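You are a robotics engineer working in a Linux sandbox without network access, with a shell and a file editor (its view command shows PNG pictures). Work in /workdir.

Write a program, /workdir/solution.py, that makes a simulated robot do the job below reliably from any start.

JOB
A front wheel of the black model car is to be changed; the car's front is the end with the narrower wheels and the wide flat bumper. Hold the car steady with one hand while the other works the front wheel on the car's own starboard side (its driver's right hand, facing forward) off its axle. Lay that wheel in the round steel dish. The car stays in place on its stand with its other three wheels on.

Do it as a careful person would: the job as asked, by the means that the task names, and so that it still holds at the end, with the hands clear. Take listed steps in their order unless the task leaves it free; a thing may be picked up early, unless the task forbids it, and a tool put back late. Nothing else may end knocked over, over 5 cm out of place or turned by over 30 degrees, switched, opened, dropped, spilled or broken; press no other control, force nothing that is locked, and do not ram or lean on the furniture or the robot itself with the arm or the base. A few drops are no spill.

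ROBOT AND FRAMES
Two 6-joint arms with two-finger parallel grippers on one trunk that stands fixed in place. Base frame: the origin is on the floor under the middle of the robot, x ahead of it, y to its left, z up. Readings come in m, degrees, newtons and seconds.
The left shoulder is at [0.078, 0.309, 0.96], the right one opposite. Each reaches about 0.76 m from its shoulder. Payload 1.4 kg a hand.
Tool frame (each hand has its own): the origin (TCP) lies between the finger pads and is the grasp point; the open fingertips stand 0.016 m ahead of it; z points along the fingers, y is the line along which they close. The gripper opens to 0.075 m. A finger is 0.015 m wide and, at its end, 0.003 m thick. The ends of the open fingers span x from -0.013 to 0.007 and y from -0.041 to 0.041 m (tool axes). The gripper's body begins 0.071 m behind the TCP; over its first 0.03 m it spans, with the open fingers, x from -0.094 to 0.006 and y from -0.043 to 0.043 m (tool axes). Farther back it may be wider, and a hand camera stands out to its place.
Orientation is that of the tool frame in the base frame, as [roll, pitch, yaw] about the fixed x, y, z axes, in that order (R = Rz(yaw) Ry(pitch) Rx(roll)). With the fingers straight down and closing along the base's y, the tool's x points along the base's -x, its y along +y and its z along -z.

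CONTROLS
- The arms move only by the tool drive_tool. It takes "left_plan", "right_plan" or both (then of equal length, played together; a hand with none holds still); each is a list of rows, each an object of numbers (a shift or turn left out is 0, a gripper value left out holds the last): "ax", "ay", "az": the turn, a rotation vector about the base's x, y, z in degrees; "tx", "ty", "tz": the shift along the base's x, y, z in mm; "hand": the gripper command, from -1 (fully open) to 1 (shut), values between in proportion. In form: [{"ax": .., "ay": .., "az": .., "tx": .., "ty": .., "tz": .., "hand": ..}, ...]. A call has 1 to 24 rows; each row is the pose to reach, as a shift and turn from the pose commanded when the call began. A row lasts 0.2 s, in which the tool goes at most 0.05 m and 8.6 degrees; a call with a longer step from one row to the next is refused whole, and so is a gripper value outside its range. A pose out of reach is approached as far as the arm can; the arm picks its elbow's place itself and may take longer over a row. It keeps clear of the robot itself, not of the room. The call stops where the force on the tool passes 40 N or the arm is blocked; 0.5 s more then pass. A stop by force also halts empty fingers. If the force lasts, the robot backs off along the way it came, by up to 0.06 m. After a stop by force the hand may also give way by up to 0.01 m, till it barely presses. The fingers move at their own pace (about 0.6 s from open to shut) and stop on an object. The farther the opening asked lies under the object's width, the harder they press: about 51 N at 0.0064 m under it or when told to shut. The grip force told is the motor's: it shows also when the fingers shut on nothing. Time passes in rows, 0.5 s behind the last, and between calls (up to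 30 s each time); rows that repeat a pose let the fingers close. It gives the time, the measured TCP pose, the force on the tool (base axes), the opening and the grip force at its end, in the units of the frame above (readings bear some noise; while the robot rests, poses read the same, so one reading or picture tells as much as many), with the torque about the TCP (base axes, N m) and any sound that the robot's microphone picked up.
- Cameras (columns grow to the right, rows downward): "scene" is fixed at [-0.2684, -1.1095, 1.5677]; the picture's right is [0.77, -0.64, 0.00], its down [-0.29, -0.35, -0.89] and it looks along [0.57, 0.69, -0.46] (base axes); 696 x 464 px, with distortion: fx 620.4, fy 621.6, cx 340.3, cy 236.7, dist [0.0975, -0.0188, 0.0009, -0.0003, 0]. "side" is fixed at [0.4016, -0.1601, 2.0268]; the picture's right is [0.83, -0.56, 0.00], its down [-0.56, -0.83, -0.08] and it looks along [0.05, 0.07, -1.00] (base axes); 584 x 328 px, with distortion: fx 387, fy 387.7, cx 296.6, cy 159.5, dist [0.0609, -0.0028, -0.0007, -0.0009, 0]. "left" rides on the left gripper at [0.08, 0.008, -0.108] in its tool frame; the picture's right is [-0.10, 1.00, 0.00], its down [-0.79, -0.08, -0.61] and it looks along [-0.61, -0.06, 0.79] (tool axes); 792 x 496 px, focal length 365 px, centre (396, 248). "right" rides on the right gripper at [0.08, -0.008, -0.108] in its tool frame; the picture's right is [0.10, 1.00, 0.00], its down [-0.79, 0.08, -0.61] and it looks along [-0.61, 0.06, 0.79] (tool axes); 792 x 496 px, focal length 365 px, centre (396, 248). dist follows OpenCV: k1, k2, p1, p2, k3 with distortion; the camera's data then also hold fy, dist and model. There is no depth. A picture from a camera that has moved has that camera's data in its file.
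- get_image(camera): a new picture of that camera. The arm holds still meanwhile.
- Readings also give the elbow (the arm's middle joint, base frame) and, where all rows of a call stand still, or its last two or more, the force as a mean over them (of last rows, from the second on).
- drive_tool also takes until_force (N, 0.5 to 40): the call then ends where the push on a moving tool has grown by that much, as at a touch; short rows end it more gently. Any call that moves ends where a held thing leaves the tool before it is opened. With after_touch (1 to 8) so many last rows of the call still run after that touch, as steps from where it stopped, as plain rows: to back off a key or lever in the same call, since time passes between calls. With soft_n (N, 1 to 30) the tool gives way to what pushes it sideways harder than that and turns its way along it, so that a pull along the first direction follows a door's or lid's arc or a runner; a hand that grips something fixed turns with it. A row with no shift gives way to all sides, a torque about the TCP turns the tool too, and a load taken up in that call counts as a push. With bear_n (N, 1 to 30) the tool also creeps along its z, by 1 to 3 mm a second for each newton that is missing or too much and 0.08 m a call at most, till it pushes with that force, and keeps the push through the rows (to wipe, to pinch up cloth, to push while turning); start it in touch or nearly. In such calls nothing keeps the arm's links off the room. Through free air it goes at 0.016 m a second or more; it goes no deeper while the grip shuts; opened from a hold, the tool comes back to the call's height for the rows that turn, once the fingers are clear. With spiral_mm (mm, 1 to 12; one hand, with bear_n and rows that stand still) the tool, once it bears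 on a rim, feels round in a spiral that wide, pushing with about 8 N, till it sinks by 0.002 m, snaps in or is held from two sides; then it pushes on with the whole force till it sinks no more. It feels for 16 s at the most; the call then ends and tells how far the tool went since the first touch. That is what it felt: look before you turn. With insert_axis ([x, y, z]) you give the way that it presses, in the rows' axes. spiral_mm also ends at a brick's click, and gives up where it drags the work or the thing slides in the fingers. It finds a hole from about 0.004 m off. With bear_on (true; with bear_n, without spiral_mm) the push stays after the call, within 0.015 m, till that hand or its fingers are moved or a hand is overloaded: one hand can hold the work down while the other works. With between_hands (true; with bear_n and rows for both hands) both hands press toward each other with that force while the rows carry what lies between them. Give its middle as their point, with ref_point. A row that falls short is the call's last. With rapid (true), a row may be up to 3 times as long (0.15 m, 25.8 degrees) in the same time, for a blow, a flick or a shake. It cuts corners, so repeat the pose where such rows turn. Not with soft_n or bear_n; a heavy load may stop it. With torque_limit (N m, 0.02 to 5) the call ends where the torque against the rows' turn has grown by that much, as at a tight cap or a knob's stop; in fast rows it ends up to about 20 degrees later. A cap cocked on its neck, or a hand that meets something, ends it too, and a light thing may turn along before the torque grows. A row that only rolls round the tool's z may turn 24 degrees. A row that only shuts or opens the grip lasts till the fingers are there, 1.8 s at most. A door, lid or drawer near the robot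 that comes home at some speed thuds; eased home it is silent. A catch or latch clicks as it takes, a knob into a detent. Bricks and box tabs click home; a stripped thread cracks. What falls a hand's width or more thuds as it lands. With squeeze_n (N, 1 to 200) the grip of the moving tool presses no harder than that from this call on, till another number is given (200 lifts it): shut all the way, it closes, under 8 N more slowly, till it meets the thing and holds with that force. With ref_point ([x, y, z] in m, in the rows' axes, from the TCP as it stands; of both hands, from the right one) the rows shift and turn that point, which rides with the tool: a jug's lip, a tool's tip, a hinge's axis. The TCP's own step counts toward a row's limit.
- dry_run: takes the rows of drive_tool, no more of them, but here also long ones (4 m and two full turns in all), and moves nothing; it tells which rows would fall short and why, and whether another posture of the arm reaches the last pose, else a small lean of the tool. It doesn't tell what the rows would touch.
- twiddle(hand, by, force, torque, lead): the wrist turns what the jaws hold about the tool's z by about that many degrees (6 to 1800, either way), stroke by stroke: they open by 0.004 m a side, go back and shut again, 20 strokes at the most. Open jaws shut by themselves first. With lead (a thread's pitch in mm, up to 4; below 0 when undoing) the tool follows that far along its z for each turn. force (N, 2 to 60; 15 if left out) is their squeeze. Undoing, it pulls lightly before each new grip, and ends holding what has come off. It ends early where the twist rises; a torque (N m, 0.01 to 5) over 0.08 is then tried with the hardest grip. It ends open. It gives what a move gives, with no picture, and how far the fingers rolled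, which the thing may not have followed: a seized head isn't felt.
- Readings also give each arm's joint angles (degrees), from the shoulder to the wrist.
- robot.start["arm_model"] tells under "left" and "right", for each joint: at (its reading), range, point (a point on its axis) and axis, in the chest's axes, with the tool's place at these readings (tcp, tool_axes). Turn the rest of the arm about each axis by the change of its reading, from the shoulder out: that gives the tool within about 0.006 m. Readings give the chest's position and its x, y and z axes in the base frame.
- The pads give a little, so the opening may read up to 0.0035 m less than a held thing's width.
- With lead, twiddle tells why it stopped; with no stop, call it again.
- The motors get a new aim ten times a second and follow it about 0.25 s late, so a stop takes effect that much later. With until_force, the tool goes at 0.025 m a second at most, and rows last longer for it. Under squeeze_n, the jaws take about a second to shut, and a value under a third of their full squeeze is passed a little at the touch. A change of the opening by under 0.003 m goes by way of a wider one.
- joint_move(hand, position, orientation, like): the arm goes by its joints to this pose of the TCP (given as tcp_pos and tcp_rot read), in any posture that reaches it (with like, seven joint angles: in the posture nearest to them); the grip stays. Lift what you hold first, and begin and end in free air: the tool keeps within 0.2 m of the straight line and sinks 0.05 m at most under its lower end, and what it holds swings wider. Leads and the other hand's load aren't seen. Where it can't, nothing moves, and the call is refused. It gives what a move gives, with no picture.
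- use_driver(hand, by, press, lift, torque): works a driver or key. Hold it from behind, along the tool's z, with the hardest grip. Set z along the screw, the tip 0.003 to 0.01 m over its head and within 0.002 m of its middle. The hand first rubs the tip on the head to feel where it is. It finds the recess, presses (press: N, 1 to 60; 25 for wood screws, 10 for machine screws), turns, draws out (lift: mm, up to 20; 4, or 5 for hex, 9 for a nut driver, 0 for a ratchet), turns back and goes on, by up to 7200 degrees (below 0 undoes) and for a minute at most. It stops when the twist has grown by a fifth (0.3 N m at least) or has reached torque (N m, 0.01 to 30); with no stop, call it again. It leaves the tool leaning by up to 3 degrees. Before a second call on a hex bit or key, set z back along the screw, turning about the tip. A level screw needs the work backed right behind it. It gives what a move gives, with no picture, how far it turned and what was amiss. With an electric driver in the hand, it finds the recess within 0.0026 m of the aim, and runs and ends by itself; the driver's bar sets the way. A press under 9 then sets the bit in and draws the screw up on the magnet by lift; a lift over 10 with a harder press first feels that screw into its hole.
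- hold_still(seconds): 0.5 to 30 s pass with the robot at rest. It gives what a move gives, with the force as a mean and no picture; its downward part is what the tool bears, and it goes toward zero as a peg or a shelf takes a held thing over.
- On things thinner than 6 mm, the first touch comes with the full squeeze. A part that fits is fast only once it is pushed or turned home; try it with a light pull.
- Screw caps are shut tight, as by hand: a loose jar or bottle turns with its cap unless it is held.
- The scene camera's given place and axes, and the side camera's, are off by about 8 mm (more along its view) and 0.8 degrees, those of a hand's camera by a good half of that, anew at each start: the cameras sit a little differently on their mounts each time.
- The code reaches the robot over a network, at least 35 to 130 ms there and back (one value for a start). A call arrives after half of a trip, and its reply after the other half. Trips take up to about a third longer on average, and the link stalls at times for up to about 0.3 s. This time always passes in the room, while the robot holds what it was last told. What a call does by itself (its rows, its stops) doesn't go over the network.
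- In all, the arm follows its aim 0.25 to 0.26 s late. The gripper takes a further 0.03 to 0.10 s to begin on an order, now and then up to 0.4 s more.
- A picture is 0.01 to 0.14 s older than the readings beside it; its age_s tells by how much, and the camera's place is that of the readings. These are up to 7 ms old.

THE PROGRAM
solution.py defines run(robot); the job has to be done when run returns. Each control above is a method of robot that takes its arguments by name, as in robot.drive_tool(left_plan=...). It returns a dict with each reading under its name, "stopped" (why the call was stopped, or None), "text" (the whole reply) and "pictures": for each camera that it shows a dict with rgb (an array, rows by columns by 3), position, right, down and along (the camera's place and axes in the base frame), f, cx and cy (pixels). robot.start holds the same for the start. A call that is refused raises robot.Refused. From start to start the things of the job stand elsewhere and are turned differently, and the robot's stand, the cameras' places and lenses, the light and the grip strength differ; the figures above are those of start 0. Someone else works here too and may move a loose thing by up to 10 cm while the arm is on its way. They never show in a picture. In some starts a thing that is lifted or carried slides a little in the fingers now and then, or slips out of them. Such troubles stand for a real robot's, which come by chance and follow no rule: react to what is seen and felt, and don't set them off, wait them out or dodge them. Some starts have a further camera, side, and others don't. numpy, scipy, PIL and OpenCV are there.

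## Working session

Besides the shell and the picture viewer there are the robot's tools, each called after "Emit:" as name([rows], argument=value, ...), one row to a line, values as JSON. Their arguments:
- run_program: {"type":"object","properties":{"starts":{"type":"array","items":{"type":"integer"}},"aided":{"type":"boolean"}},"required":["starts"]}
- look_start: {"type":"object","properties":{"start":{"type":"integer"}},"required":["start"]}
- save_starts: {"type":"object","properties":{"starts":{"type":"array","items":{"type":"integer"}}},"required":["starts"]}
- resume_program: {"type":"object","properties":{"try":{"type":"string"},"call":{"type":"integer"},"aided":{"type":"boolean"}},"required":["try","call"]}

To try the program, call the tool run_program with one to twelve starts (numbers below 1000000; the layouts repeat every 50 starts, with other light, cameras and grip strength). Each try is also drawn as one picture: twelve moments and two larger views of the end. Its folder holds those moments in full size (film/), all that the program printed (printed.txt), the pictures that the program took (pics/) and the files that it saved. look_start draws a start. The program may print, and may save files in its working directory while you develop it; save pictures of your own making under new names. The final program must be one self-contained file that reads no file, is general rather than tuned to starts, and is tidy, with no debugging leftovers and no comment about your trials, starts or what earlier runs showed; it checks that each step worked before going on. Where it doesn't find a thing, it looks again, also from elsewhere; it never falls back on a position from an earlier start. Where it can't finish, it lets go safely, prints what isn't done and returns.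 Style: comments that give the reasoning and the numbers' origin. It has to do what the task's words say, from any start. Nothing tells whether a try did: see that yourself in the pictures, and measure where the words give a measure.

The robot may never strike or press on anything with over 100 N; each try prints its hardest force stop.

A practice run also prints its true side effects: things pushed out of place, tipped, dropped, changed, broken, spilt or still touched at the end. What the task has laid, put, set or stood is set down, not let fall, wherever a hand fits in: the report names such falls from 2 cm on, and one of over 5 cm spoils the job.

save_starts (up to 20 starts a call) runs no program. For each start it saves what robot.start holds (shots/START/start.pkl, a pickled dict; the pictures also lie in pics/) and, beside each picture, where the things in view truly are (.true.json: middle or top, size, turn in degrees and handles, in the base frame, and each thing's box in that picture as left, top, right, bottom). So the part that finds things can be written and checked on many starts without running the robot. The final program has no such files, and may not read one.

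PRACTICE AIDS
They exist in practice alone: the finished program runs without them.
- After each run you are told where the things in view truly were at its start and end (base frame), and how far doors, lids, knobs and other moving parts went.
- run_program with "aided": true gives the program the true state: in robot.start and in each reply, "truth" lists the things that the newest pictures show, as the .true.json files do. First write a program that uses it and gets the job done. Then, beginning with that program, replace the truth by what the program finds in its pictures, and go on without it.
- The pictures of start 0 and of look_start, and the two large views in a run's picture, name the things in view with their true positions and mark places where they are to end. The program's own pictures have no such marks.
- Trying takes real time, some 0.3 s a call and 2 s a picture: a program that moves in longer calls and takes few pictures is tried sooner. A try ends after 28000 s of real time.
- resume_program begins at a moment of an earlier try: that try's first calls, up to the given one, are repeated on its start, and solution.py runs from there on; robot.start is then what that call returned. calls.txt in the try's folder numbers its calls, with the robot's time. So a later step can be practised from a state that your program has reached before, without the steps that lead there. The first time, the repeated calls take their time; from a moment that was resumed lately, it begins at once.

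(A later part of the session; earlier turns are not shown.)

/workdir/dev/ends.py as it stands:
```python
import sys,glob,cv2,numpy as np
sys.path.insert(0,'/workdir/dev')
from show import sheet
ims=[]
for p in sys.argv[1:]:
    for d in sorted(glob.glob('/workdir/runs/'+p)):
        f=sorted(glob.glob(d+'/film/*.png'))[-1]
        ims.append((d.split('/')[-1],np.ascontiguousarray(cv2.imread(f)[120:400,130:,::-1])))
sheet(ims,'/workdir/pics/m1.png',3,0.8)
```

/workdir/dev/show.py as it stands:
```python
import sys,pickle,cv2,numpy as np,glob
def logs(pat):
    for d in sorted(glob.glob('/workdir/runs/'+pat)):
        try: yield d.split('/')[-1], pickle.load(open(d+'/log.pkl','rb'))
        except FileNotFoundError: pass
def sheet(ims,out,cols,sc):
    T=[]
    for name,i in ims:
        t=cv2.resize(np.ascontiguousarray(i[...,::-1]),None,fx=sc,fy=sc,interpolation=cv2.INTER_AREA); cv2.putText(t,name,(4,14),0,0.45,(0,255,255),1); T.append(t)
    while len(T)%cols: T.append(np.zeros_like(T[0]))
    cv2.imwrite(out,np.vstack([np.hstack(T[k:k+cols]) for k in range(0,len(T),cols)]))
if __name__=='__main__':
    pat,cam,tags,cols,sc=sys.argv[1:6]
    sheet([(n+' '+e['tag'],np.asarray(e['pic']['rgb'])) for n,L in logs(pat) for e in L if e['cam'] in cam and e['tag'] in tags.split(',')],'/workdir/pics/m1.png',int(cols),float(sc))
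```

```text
truly, parts that move: right front axle turns from 0 (shut) to 360 (open) degrees: -0 at the start, -0.1 to 3.8 on the way, 3.7 at the end; right steering knuckle turns from -14 (shut) to 14 (open) degrees: 0 at the start, -0.2 to 0 on the way, -0.2 at the end; pliers handle turns from 0 (shut) to 32 (open) degrees: 0 at the start, 0 to 0 on the way, 0 at the end; right body post turns from -90 (shut) to 90 (open) degrees: -0 at the start, -0 to -0 on the way, 0 at the end; pack A connector turns from 0 (shut) to 40 (open) degrees: -0 at the start, -0 to -0 on the way, -0 at the end; spur gear turns from 0 (shut) to 360 (open) degrees: 0 at the start, -7.5 to 0 on the way, -7.5 at the end; pinion gear turns from 0 (shut) to 360 (open) degrees: -0 at the start, -0 to 21.6 on the way, 21.6 at the end; right rear axle turns from 0 (shut) to 360 (open) degrees: -0 at the start, -0 to -0 on the way, -0 at the end
The starboard front wheel is off the car and lies in the dish.

start 523: the program ran to its end; ended at 91 s after 70 calls; force stops 0; side effects: none; picture: runs/071_start523/film.png
truly, at the start (base frame, m): model car middle [0.584, 0.069, 0.936], turned -90.0 degrees; right front axle middle [0.472, -0.047, 0.896], turned to -0.0 degrees (shut 0.0, open 360.0); steel parts dish middle [0.582, -0.388, 0.871], turned 97.0 degrees; front wheel middle [0.478, -0.047, 0.896], turned -86.0 degrees; right steering knuckle middle [0.484, -0.047, 0.896], turned to 0.0 degrees (shut -14.0, open 14.0); pliers middle [0.496, -0.177, 0.857], turned -153.0 degrees; body clip middle [0.531, -0.096, 0.914], turned -65.0 degrees; red battery lead middle [0.494, 0.029, 0.908]; pliers handle middle [0.489, -0.208, 0.858], turned to 0.0 degrees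 (shut 0.0, open 32.0); right body post middle [0.535, -0.095, 0.909], turned to -0.0 degrees (shut -90.0, open 90.0); black battery lead middle [0.5, 0.029, 0.909]; right front battery strap middle [0.499, 0.04, 0.895], turned -90.0 degrees; rear wheel middle [0.462, 0.244, 0.901], turned -86.0 degrees; right battery plug middle [0.494, 0.06, 0.907], turned 3.0 degrees; pack A connector middle [0.493, 0.084, 0.907], turned to -0.0 degrees (shut 0.0, open 40.0); battery pack middle [0.488, 0.098, 0.9], turned -87.0 degrees
truly, at the end (base frame, m): model car middle [0.585, 0.069, 0.936], turned -90.0 degrees; right front axle middle [0.473, -0.048, 0.896], turned to 9.9 degrees (shut 0.0, open 360.0); steel parts dish middle [0.582, -0.388, 0.871], turned 97.0 degrees; rear wheel middle [0.462, 0.243, 0.901], turned -86.0 degrees; right rear battery strap middle [0.493, 0.132, 0.896], turned -90.0 degrees; pack A connector middle [0.493, 0.084, 0.907], turned to -0.0 degrees (shut 0.0, open 40.0); pinion gear middle [0.524, 0.167, 0.91], turned to 57.4 degrees (shut 0.0, open 360.0); spur gear middle [0.518, 0.201, 0.906], turned to -19.9 degrees (shut 0.0, open 360.0); right battery plug middle [0.495, 0.059, 0.907], turned 4.0 degrees; battery pack middle [0.489, 0.097, 0.9], turned -86.0 degrees; red battery lead middle [0.495, 0.028, 0.908]; right front battery strap middle [0.5, 0.039, 0.895], turned -90.0 degrees; black battery lead middle [0.501, 0.028, 0.909]; car power switch middle [0.541, 0.036, 0.915], slid to -0.0 (shut 0.0, open 0.004); cooling fan middle [0.573, 0.085, 0.916], turned to 0.0 degrees (shut 0.0, open 360.0); right steering knuckle middle [0.485, -0.048, 0.896], turned to -0.3 degrees (shut -14.0, open 14.0)
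truly, parts that move: right front axle turns from 0 (shut) to 360 (open) degrees: -0 at the start, -0 to 10.1 on the way, 9.9 at the end; right steering knuckle turns from -14 (shut) to 14 (open) degrees: 0 at the start, -0.3 to 0 on the way, -0.3 at the end; pliers handle turns from 0 (shut) to 32 (open) degrees: 0 at the start, 0 to 0 on the way, 0 at the end; right body post turns from -90 (shut) to 90 (open) degrees: -0 at the start, -0 to -0 on the way, 0 at the end; pack A connector turns from 0 (shut) to 40 (open) degrees: -0 at the start, -0 to -0 on the way, -0 at the end; spur gear turns from 0 (shut) to 360 (open) degrees: 0 at the start, -19.9 to 0 on the way, -19.9 at the end; pinion gear turns from 0 (shut) to 360 (open) degrees: -0 at the start, -0 to 57.4 on the way, 57.4 at the end; right rear axle turns from 0 (shut) to 360 (open) degrees: -0 at the start, -0 to -0 on the way, -0 at the end
The starboard front wheel is off the car and lies in the dish.

start 524: the program ran to its end; ended at 93 s after 69 calls; force stops 0; side effects: none; picture: runs/071_start524/film.png
truly, at the start (base frame, m): model car middle [0.534, 0.019, 0.936], turned -90.0 degrees; right front axle middle [0.422, -0.097, 0.896], turned to -0.0 degrees (shut 0.0, open 360.0); steel parts dish middle [0.525, -0.418, 0.871], turned 178.0 degrees; front wheel middle [0.428, -0.097, 0.896], turned -86.0 degrees; body clip middle [0.481, -0.146, 0.914], turned -65.0 degrees; rear wheel middle [0.412, 0.194, 0.901], turned -86.0 degrees; right body post middle [0.485, -0.145, 0.909], turned to -0.0 degrees (shut -90.0, open 90.0); pliers middle [0.446, -0.227, 0.857], turned -153.0 degrees; right rear battery strap middle [0.443, 0.083, 0.896], turned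 -90.0 degrees; red battery lead middle [0.444, -0.021, 0.908]; pack A connector middle [0.443, 0.034, 0.907], turned to -0.0 degrees (shut 0.0, open 40.0); black battery lead middle [0.45, -0.021, 0.909]; pliers handle middle [0.439, -0.258, 0.858], turned to 0.0 degrees (shut 0.0, open 32.0); battery pack middle [0.438, 0.048, 0.9], turned -87.0 degrees; right front battery strap middle [0.449, -0.01, 0.895], turned -90.0 degrees; right battery plug middle [0.444, 0.01, 0.907], turned 3.0 degrees
truly, at the end (base frame, m): model car middle [0.536, 0.019, 0.936], turned -90.0 degrees; right front axle middle [0.424, -0.099, 0.896], turned to 0.7 degrees (shut 0.0, open 360.0); steel parts dish middle [0.525, -0.418, 0.871], turned 178.0 degrees; rear wheel middle [0.412, 0.192, 0.901], turned -86.0 degrees; spur gear middle [0.468, 0.15, 0.906], turned to -1.3 degrees (shut 0.0, open 360.0); pinion gear middle [0.474, 0.117, 0.91], turned to 3.8 degrees (shut 0.0, open 360.0); right rear battery strap middle [0.444, 0.081, 0.896], turned -90.0 degrees; pack A connector middle [0.444, 0.033, 0.907], turned to -0.0 degrees (shut 0.0, open 40.0); battery pack middle [0.439, 0.047, 0.9], turned -86.0 degrees; right battery plug middle [0.446, 0.008, 0.907], turned 4.0 degrees; red battery lead middle [0.446, -0.022, 0.907]; right front battery strap middle [0.45, -0.011, 0.895], turned -90.0 degrees; black battery lead middle [0.452, -0.022, 0.909]; cooling fan middle [0.523, 0.035, 0.916], turned to 0.0 degrees (shut 0.0, open 360.0); front wheel middle [0.526, -0.415, 0.881], turned -171.0 degrees; car power switch middle [0.491, -0.014, 0.915], slid to 0.0 (shut 0.0, open 0.004)
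truly, parts that move: right front axle turns from 0 (shut) to 360 (open) degrees: -0 at the start, -0 to 0.7 on the way, 0.7 at the end; right body post turns from -90 (shut) to 90 (open) degrees: -0 at the start, -0 to -0 on the way, 0 at the end; pack A connector turns from 0 (shut) to 40 (open) degrees: -0 at the start, -0 to -0 on the way, -0 at the end; pliers handle turns from 0 (shut) to 32 (open) degrees: 0 at the start, 0 to 0 on the way, 0 at the end; spur gear turns from 0 (shut) to 360 (open) degrees: 0 at the start, -1.3 to 0 on the way, -1.3 at the end; pinion gear turns from 0 (shut) to 360 (open) degrees: -0 at the start, -0 to 3.8 on the way, 3.8 at the end; cooling fan turns from 0 (shut) to 360 (open) degrees: 0 at the start, 0 to 0 on the way, 0 at the end; right steering knuckle turns from -14 (shut) to 14 (open) degrees: 0 at the start, -0.1 to 0.1 on the way, 0.1 at the end
The starboard front wheel is off the car and lies in the dish.

start 525: the program ran to its end; ended at 92 s after 70 calls; force stops 0; side effects: none; picture: runs/071_start525/film.png
truly, at the start (base frame, m): model car middle [0.534, 0.119, 0.936], turned -90.0 degrees; right front axle middle [0.422, 0.003, 0.896], turned to -0.0 degrees (shut 0.0, open 360.0); steel parts dish middle [0.474, -0.369, 0.871], turned 14.0 degrees; rear wheel middle [0.412, 0.294, 0.901], turned -86.0 degrees; right rear battery strap middle [0.443, 0.183, 0.896], turned -90.0 degrees; spur gear middle [0.468, 0.251, 0.906], turned to 0.0 degrees (shut 0.0, open 360.0); pinion gear middle [0.473, 0.218, 0.91], turned to -0.0 degrees (shut 0.0, open 360.0); pack A connector middle [0.443, 0.134, 0.907], turned to -0.0 degrees (shut 0.0, open 40.0); battery pack middle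 [0.438, 0.148, 0.9], turned -87.0 degrees; right battery plug middle [0.444, 0.11, 0.907], turned 3.0 degrees; front wheel middle [0.428, 0.003, 0.896], turned -86.0 degrees; right front battery strap middle [0.449, 0.09, 0.895], turned -90.0 degrees; red battery lead middle [0.444, 0.079, 0.908]; pliers middle [0.446, -0.127, 0.857], turned -153.0 degrees; body clip middle [0.481, -0.046, 0.914], turned -65.0 degrees; cooling fan middle [0.522, 0.136, 0.916], turned to 0.0 degrees (shut 0.0, open 360.0)
truly, at the end (base frame, m): model car middle [0.535, 0.119, 0.936], turned -90.0 degrees; right front axle middle [0.423, 0.001, 0.896], turned to 9.4 degrees (shut 0.0, open 360.0); steel parts dish middle [0.474, -0.369, 0.871], turned 14.0 degrees; pack A connector middle [0.443, 0.133, 0.907], turned to -0.0 degrees (shut 0.0, open 40.0); right rear battery strap middle [0.443, 0.181, 0.896], turned -90.0 degrees; right battery plug middle [0.445, 0.108, 0.907], turned 4.0 degrees; red battery lead middle [0.445, 0.077, 0.907]; black battery lead middle [0.451, 0.077, 0.909]; battery pack middle [0.439, 0.147, 0.9], turned -86.0 degrees; right front battery strap middle [0.45, 0.088, 0.895], turned -90.0 degrees; pinion gear middle [0.474, 0.217, 0.91], turned to 54.5 degrees (shut 0.0, open 360.0); rear wheel middle [0.412, 0.292, 0.901], turned -86.0 degrees; spur gear middle [0.468, 0.25, 0.906], turned to -18.9 degrees (shut 0.0, open 360.0); car power switch middle [0.491, 0.086, 0.915], slid to 0.0 (shut 0.0, open 0.004); front wheel middle [0.476, -0.366, 0.881], turned -160.0 degrees; cooling fan middle [0.523, 0.135, 0.916], turned to -0.0 degrees (shut 0.0, open 360.0)
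truly, parts that move: right front axle turns from 0 (shut) to 360 (open) degrees: -0 at the start, -0 to 10 on the way, 9.4 at the end; spur gear turns from 0 (shut) to 360 (open) degrees: 0 at the start, -18.9 to 0 on the way, -18.9 at the end; pinion gear turns from 0 (shut) to 360 (open) degrees: -0 at the start, -0 to 54.5 on the way, 54.5 at the end; pack A connector turns from 0 (shut) to 40 (open) degrees: -0 at the start, -0 to -0 on the way, -0 at the end; cooling fan turns from 0 (shut) to 360 (open) degrees: 0 at the start, 0 to 0 on the way, -0 at the end; right body post turns from -90 (shut) to 90 (open) degrees: -0 at the start, -0 to -0 on the way, -0 at the end; pliers handle turns from 0 (shut) to 32 (open) degrees: 0 at the start, 0 to 0 on the way, 0 at the end; car power switch slides from 0 (shut) to 4 (open) mm: 0 at the start, 0 to 0 on the way, 0 at the end
The starboard front wheel is off the car and lies in the dish.

start 526: the program ran to its end; ended at 93 s after 70 calls; force stops 0; side effects: none; picture: runs/071_start526/film.png
truly, at the start (base frame, m): model car middle [0.584, 0.019, 0.936], turned -90.0 degrees; right front axle middle [0.472, -0.097, 0.896], turned to -0.0 degrees (shut 0.0, open 360.0); steel parts dish middle [0.53, -0.525, 0.871], turned 103.0 degrees; right rear axle middle [0.458, 0.194, 0.901], turned to -0.0 degrees (shut 0.0, open 360.0); rear wheel middle [0.462, 0.194, 0.901], turned -86.0 degrees; right rear battery strap middle [0.493, 0.083, 0.896], turned -90.0 degrees; front wheel middle [0.478, -0.097, 0.896], turned -86.0 degrees; right steering knuckle middle [0.484, -0.097, 0.896], turned to 0.0 degrees (shut -14.0, open 14.0); pack A connector middle [0.493, 0.034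, 0.907], turned to -0.0 degrees (shut 0.0, open 40.0); spur gear middle [0.518, 0.151, 0.906], turned to 0.0 degrees (shut 0.0, open 360.0); pinion gear middle [0.523, 0.118, 0.91], turned to -0.0 degrees (shut 0.0, open 360.0); battery pack middle [0.488, 0.048, 0.9], turned -87.0 degrees; pliers middle [0.496, -0.227, 0.857], turned -153.0 degrees; right battery plug middle [0.494, 0.01, 0.907], turned 3.0 degrees; body clip middle [0.531, -0.146, 0.914], turned -65.0 degrees; right front battery strap middle [0.499, -0.01, 0.895], turned -90.0 degrees
truly, at the end (base frame, m): model car middle [0.585, 0.019, 0.936], turned -90.0 degrees; right front axle middle [0.473, -0.099, 0.896], turned to 0.2 degrees (shut 0.0, open 360.0); steel parts dish middle [0.53, -0.525, 0.871], turned 103.0 degrees; rear wheel middle [0.462, 0.193, 0.901], turned -86.0 degrees; spur gear middle [0.518, 0.15, 0.906], turned to -0.4 degrees (shut 0.0, open 360.0); right rear battery strap middle [0.493, 0.081, 0.896], turned -90.0 degrees; pinion gear middle [0.524, 0.117, 0.91], turned to 1.0 degrees (shut 0.0, open 360.0); pack A connector middle [0.493, 0.033, 0.907], turned to -0.0 degrees (shut 0.0, open 40.0); battery pack middle [0.488, 0.047, 0.9], turned -86.0 degrees; right battery plug middle [0.495, 0.008, 0.907], turned 4.0 degrees; red battery lead middle [0.495, -0.022, 0.907]; right front battery strap middle [0.499, -0.011, 0.895], turned -90.0 degrees; black battery lead middle [0.501, -0.022, 0.909]; front wheel middle [0.531, -0.523, 0.881], turned 164.0 degrees; pliers handle middle [0.489, -0.258, 0.858], turned to 0.0 degrees (shut 0.0, open 32.0); car power switch middle [0.54, -0.014, 0.915], slid to 0.0 (shut 0.0, open 0.004)
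truly, parts that move: right front axle turns from 0 (shut) to 360 (open) degrees: -0 at the start, -0 to 0.3 on the way, 0.2 at the end; right rear axle turns from 0 (shut) to 360 (open) degrees: -0 at the start, -0 to -0 on the way, -0 at the end; right steering knuckle turns from -14 (shut) to 14 (open) degrees: 0 at the start, 0 to 0.7 on the way, 0.7 at the end; pack A connector turns from 0 (shut) to 40 (open) degrees: -0 at the start, -0 to -0 on the way, -0 at the end; spur gear turns from 0 (shut) to 360 (open) degrees: 0 at the start, -0.4 to 0 on the way, -0.4 at the end; pinion gear turns from 0 (shut) to 360 (open) degrees: -0 at the start, -0 to 1 on the way, 1 at the end; right body post turns from -90 (shut) to 90 (open) degrees: -0 at the start, -0 to -0 on the way, 0 at the end; pliers handle turns from 0 (shut) to 32 (open) degrees: 0 at the start, 0 to 0 on the way, 0 at the end
The starboard front wheel is off the car and lies in the dish.

start 527: the program ran to its end; ended at 100 s after 72 calls; force stops 0; side effects: none; picture: runs/071_start527/film.png
truly, at the start (base frame, m): model car middle [0.534, 0.019, 0.936], turned -90.0 degrees; right front axle middle [0.422, -0.097, 0.896], turned to -0.0 degrees (shut 0.0, open 360.0); steel parts dish middle [0.488, -0.53, 0.871], turned -109.0 degrees; front wheel middle [0.428, -0.097, 0.896], turned -86.0 degrees; body clip middle [0.481, -0.146, 0.914], turned -65.0 degrees; pliers middle [0.446, -0.227, 0.857], turned -153.0 degrees; right body post middle [0.485, -0.145, 0.909], turned to -0.0 degrees (shut -90.0, open 90.0); rear wheel middle [0.412, 0.194, 0.901], turned -86.0 degrees; right rear battery strap middle [0.443, 0.083, 0.896], turned -90.0 degrees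; pliers handle middle [0.439, -0.258, 0.858], turned to 0.0 degrees (shut 0.0, open 32.0); pack A connector middle [0.443, 0.034, 0.907], turned to -0.0 degrees (shut 0.0, open 40.0); red battery lead middle [0.444, -0.021, 0.908]; black battery lead middle [0.45, -0.021, 0.909]; battery pack middle [0.438, 0.048, 0.9], turned -87.0 degrees; right battery plug middle [0.444, 0.01, 0.907], turned 3.0 degrees; right front battery strap middle [0.449, -0.01, 0.895], turned -90.0 degrees
truly, at the end (base frame, m): model car middle [0.535, 0.018, 0.936], turned -90.0 degrees; right front axle middle [0.424, -0.099, 0.896], turned to -1.9 degrees (shut 0.0, open 360.0); steel parts dish middle [0.488, -0.53, 0.871], turned -109.0 degrees; rear wheel middle [0.412, 0.192, 0.901], turned -86.0 degrees; spur gear middle [0.468, 0.15, 0.906], turned to 3.9 degrees (shut 0.0, open 360.0); right rear battery strap middle [0.443, 0.081, 0.896], turned -90.0 degrees; pinion gear middle [0.474, 0.117, 0.91], turned to -11.1 degrees (shut 0.0, open 360.0); pack A connector middle [0.444, 0.033, 0.907], turned to -0.0 degrees (shut 0.0, open 40.0); right battery plug middle [0.445, 0.008, 0.907], turned 4.0 degrees; battery pack middle [0.439, 0.047, 0.9], turned -86.0 degrees; red battery lead middle [0.445, -0.023, 0.907]; right front battery strap middle [0.45, -0.012, 0.895], turned -90.0 degrees; black battery lead middle [0.451, -0.023, 0.909]; cooling fan middle [0.523, 0.035, 0.916], turned to 0.0 degrees (shut 0.0, open 360.0); front wheel middle [0.49, -0.529, 0.881], turned 171.0 degrees; car power switch middle [0.491, -0.014, 0.915], slid to 0.0 (shut 0.0, open 0.004)
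truly, parts that move: right front axle turns from 0 (shut) to 360 (open) degrees: -0 at the start, -2 to -0 on the way, -1.9 at the end; right body post turns from -90 (shut) to 90 (open) degrees: -0 at the start, -0 to -0 on the way, 0 at the end; pliers handle turns from 0 (shut) to 32 (open) degrees: 0 at the start, 0 to 0 on the way, 0 at the end; pack A connector turns from 0 (shut) to 40 (open) degrees: -0 at the start, -0 to -0 on the way, -0 at the end; spur gear turns from 0 (shut) to 360 (open) degrees: 0 at the start, 0 to 3.9 on the way, 3.9 at the end; pinion gear turns from 0 (shut) to 360 (open) degrees: -0 at the start, -11.1 to -0 on the way, -11.1 at the end; cooling fan turns from 0 (shut) to 360 (open) degrees: 0 at the start, 0 to 0 on the way, 0 at the end; right steering knuckle turns from -14 (shut) to 14 (open) degrees: 0 at the start, -0.1 to 0.3 on the way, 0.3 at the end
The starboard front wheel is off the car and lies in the dish.
```

```bash
cd /workdir && python dev/ends.py '067_*' && cp pics/m1.png pics/ends067.png && python dev/ends.py '071_*' && cp pics/m1.png pics/ends071.png && cmp solution.py runs/071_start527/solution.py && echo same
```

```text
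same
```

View /workdir/pics/ends071.png

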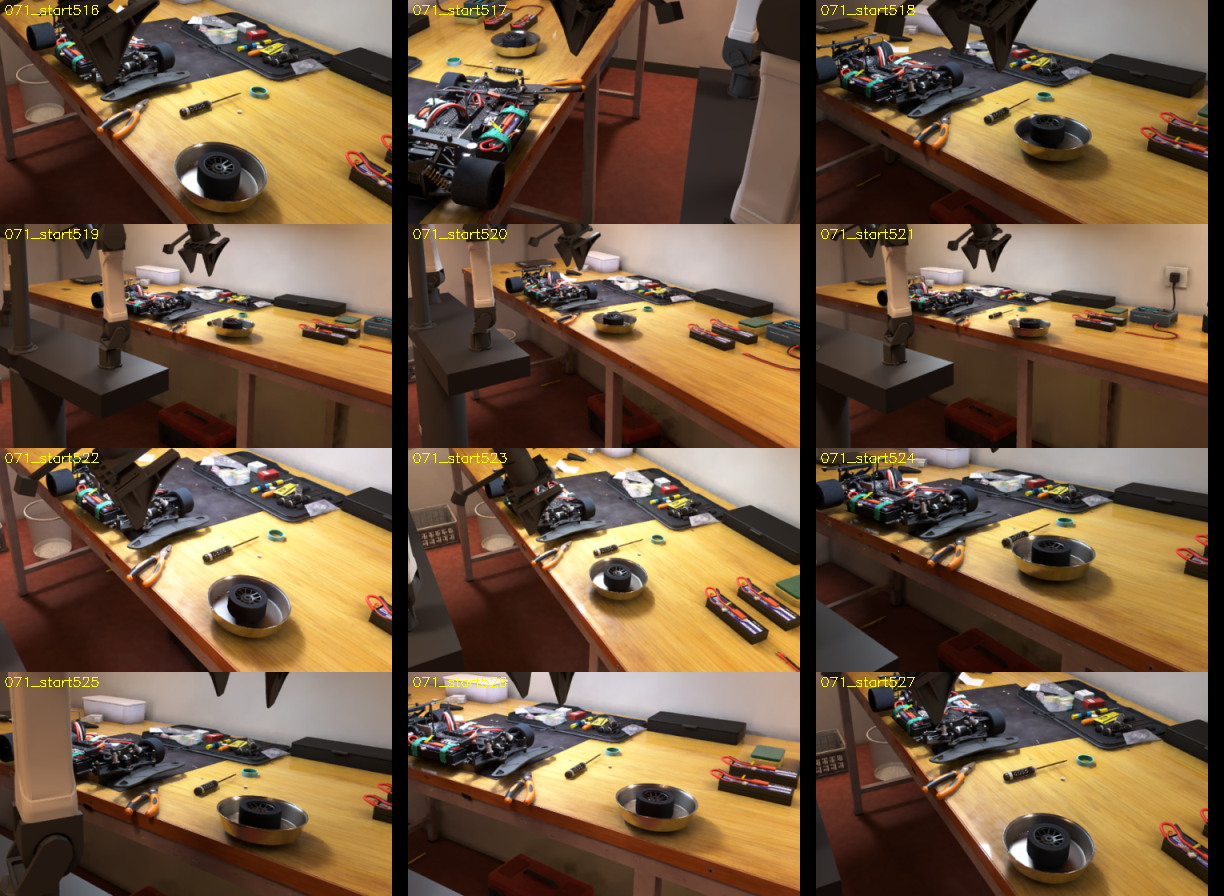

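View /workdir/pics/ends067.png

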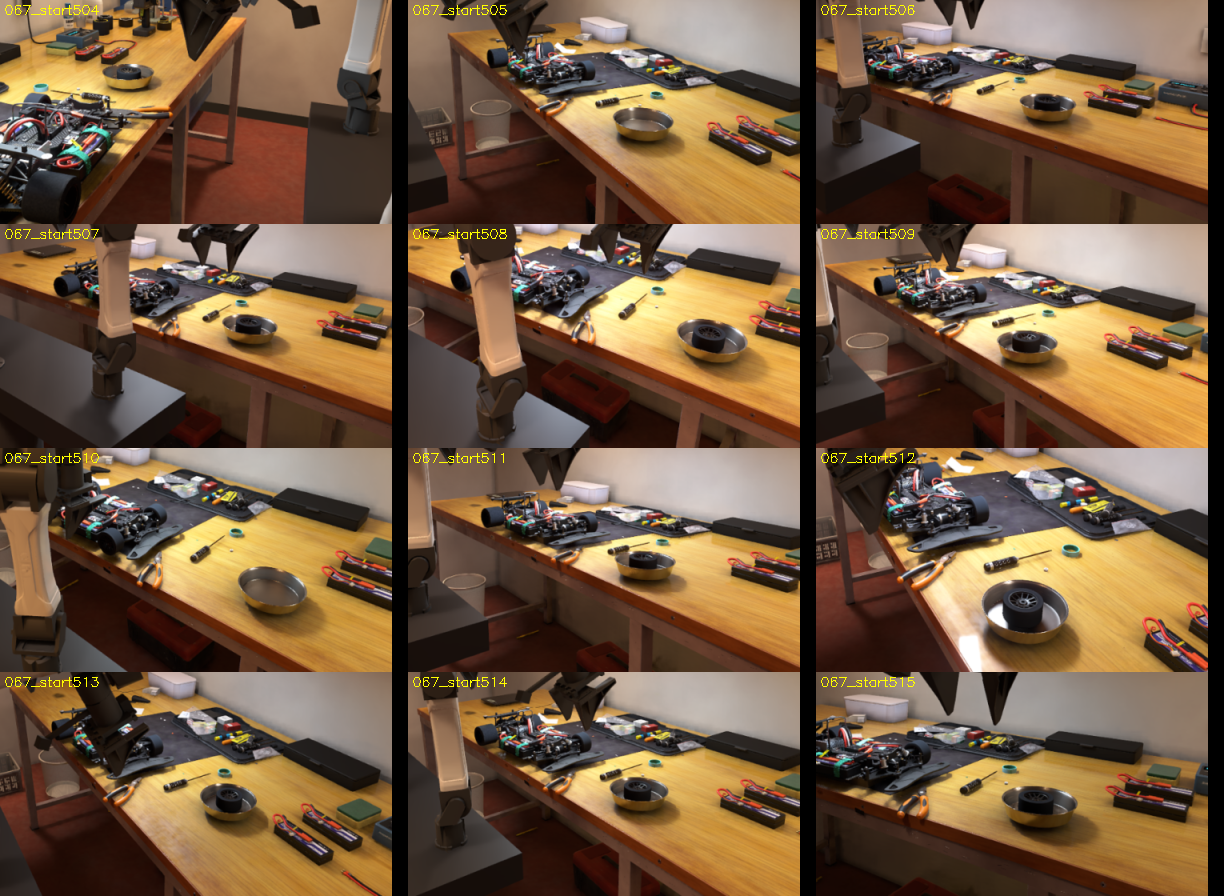

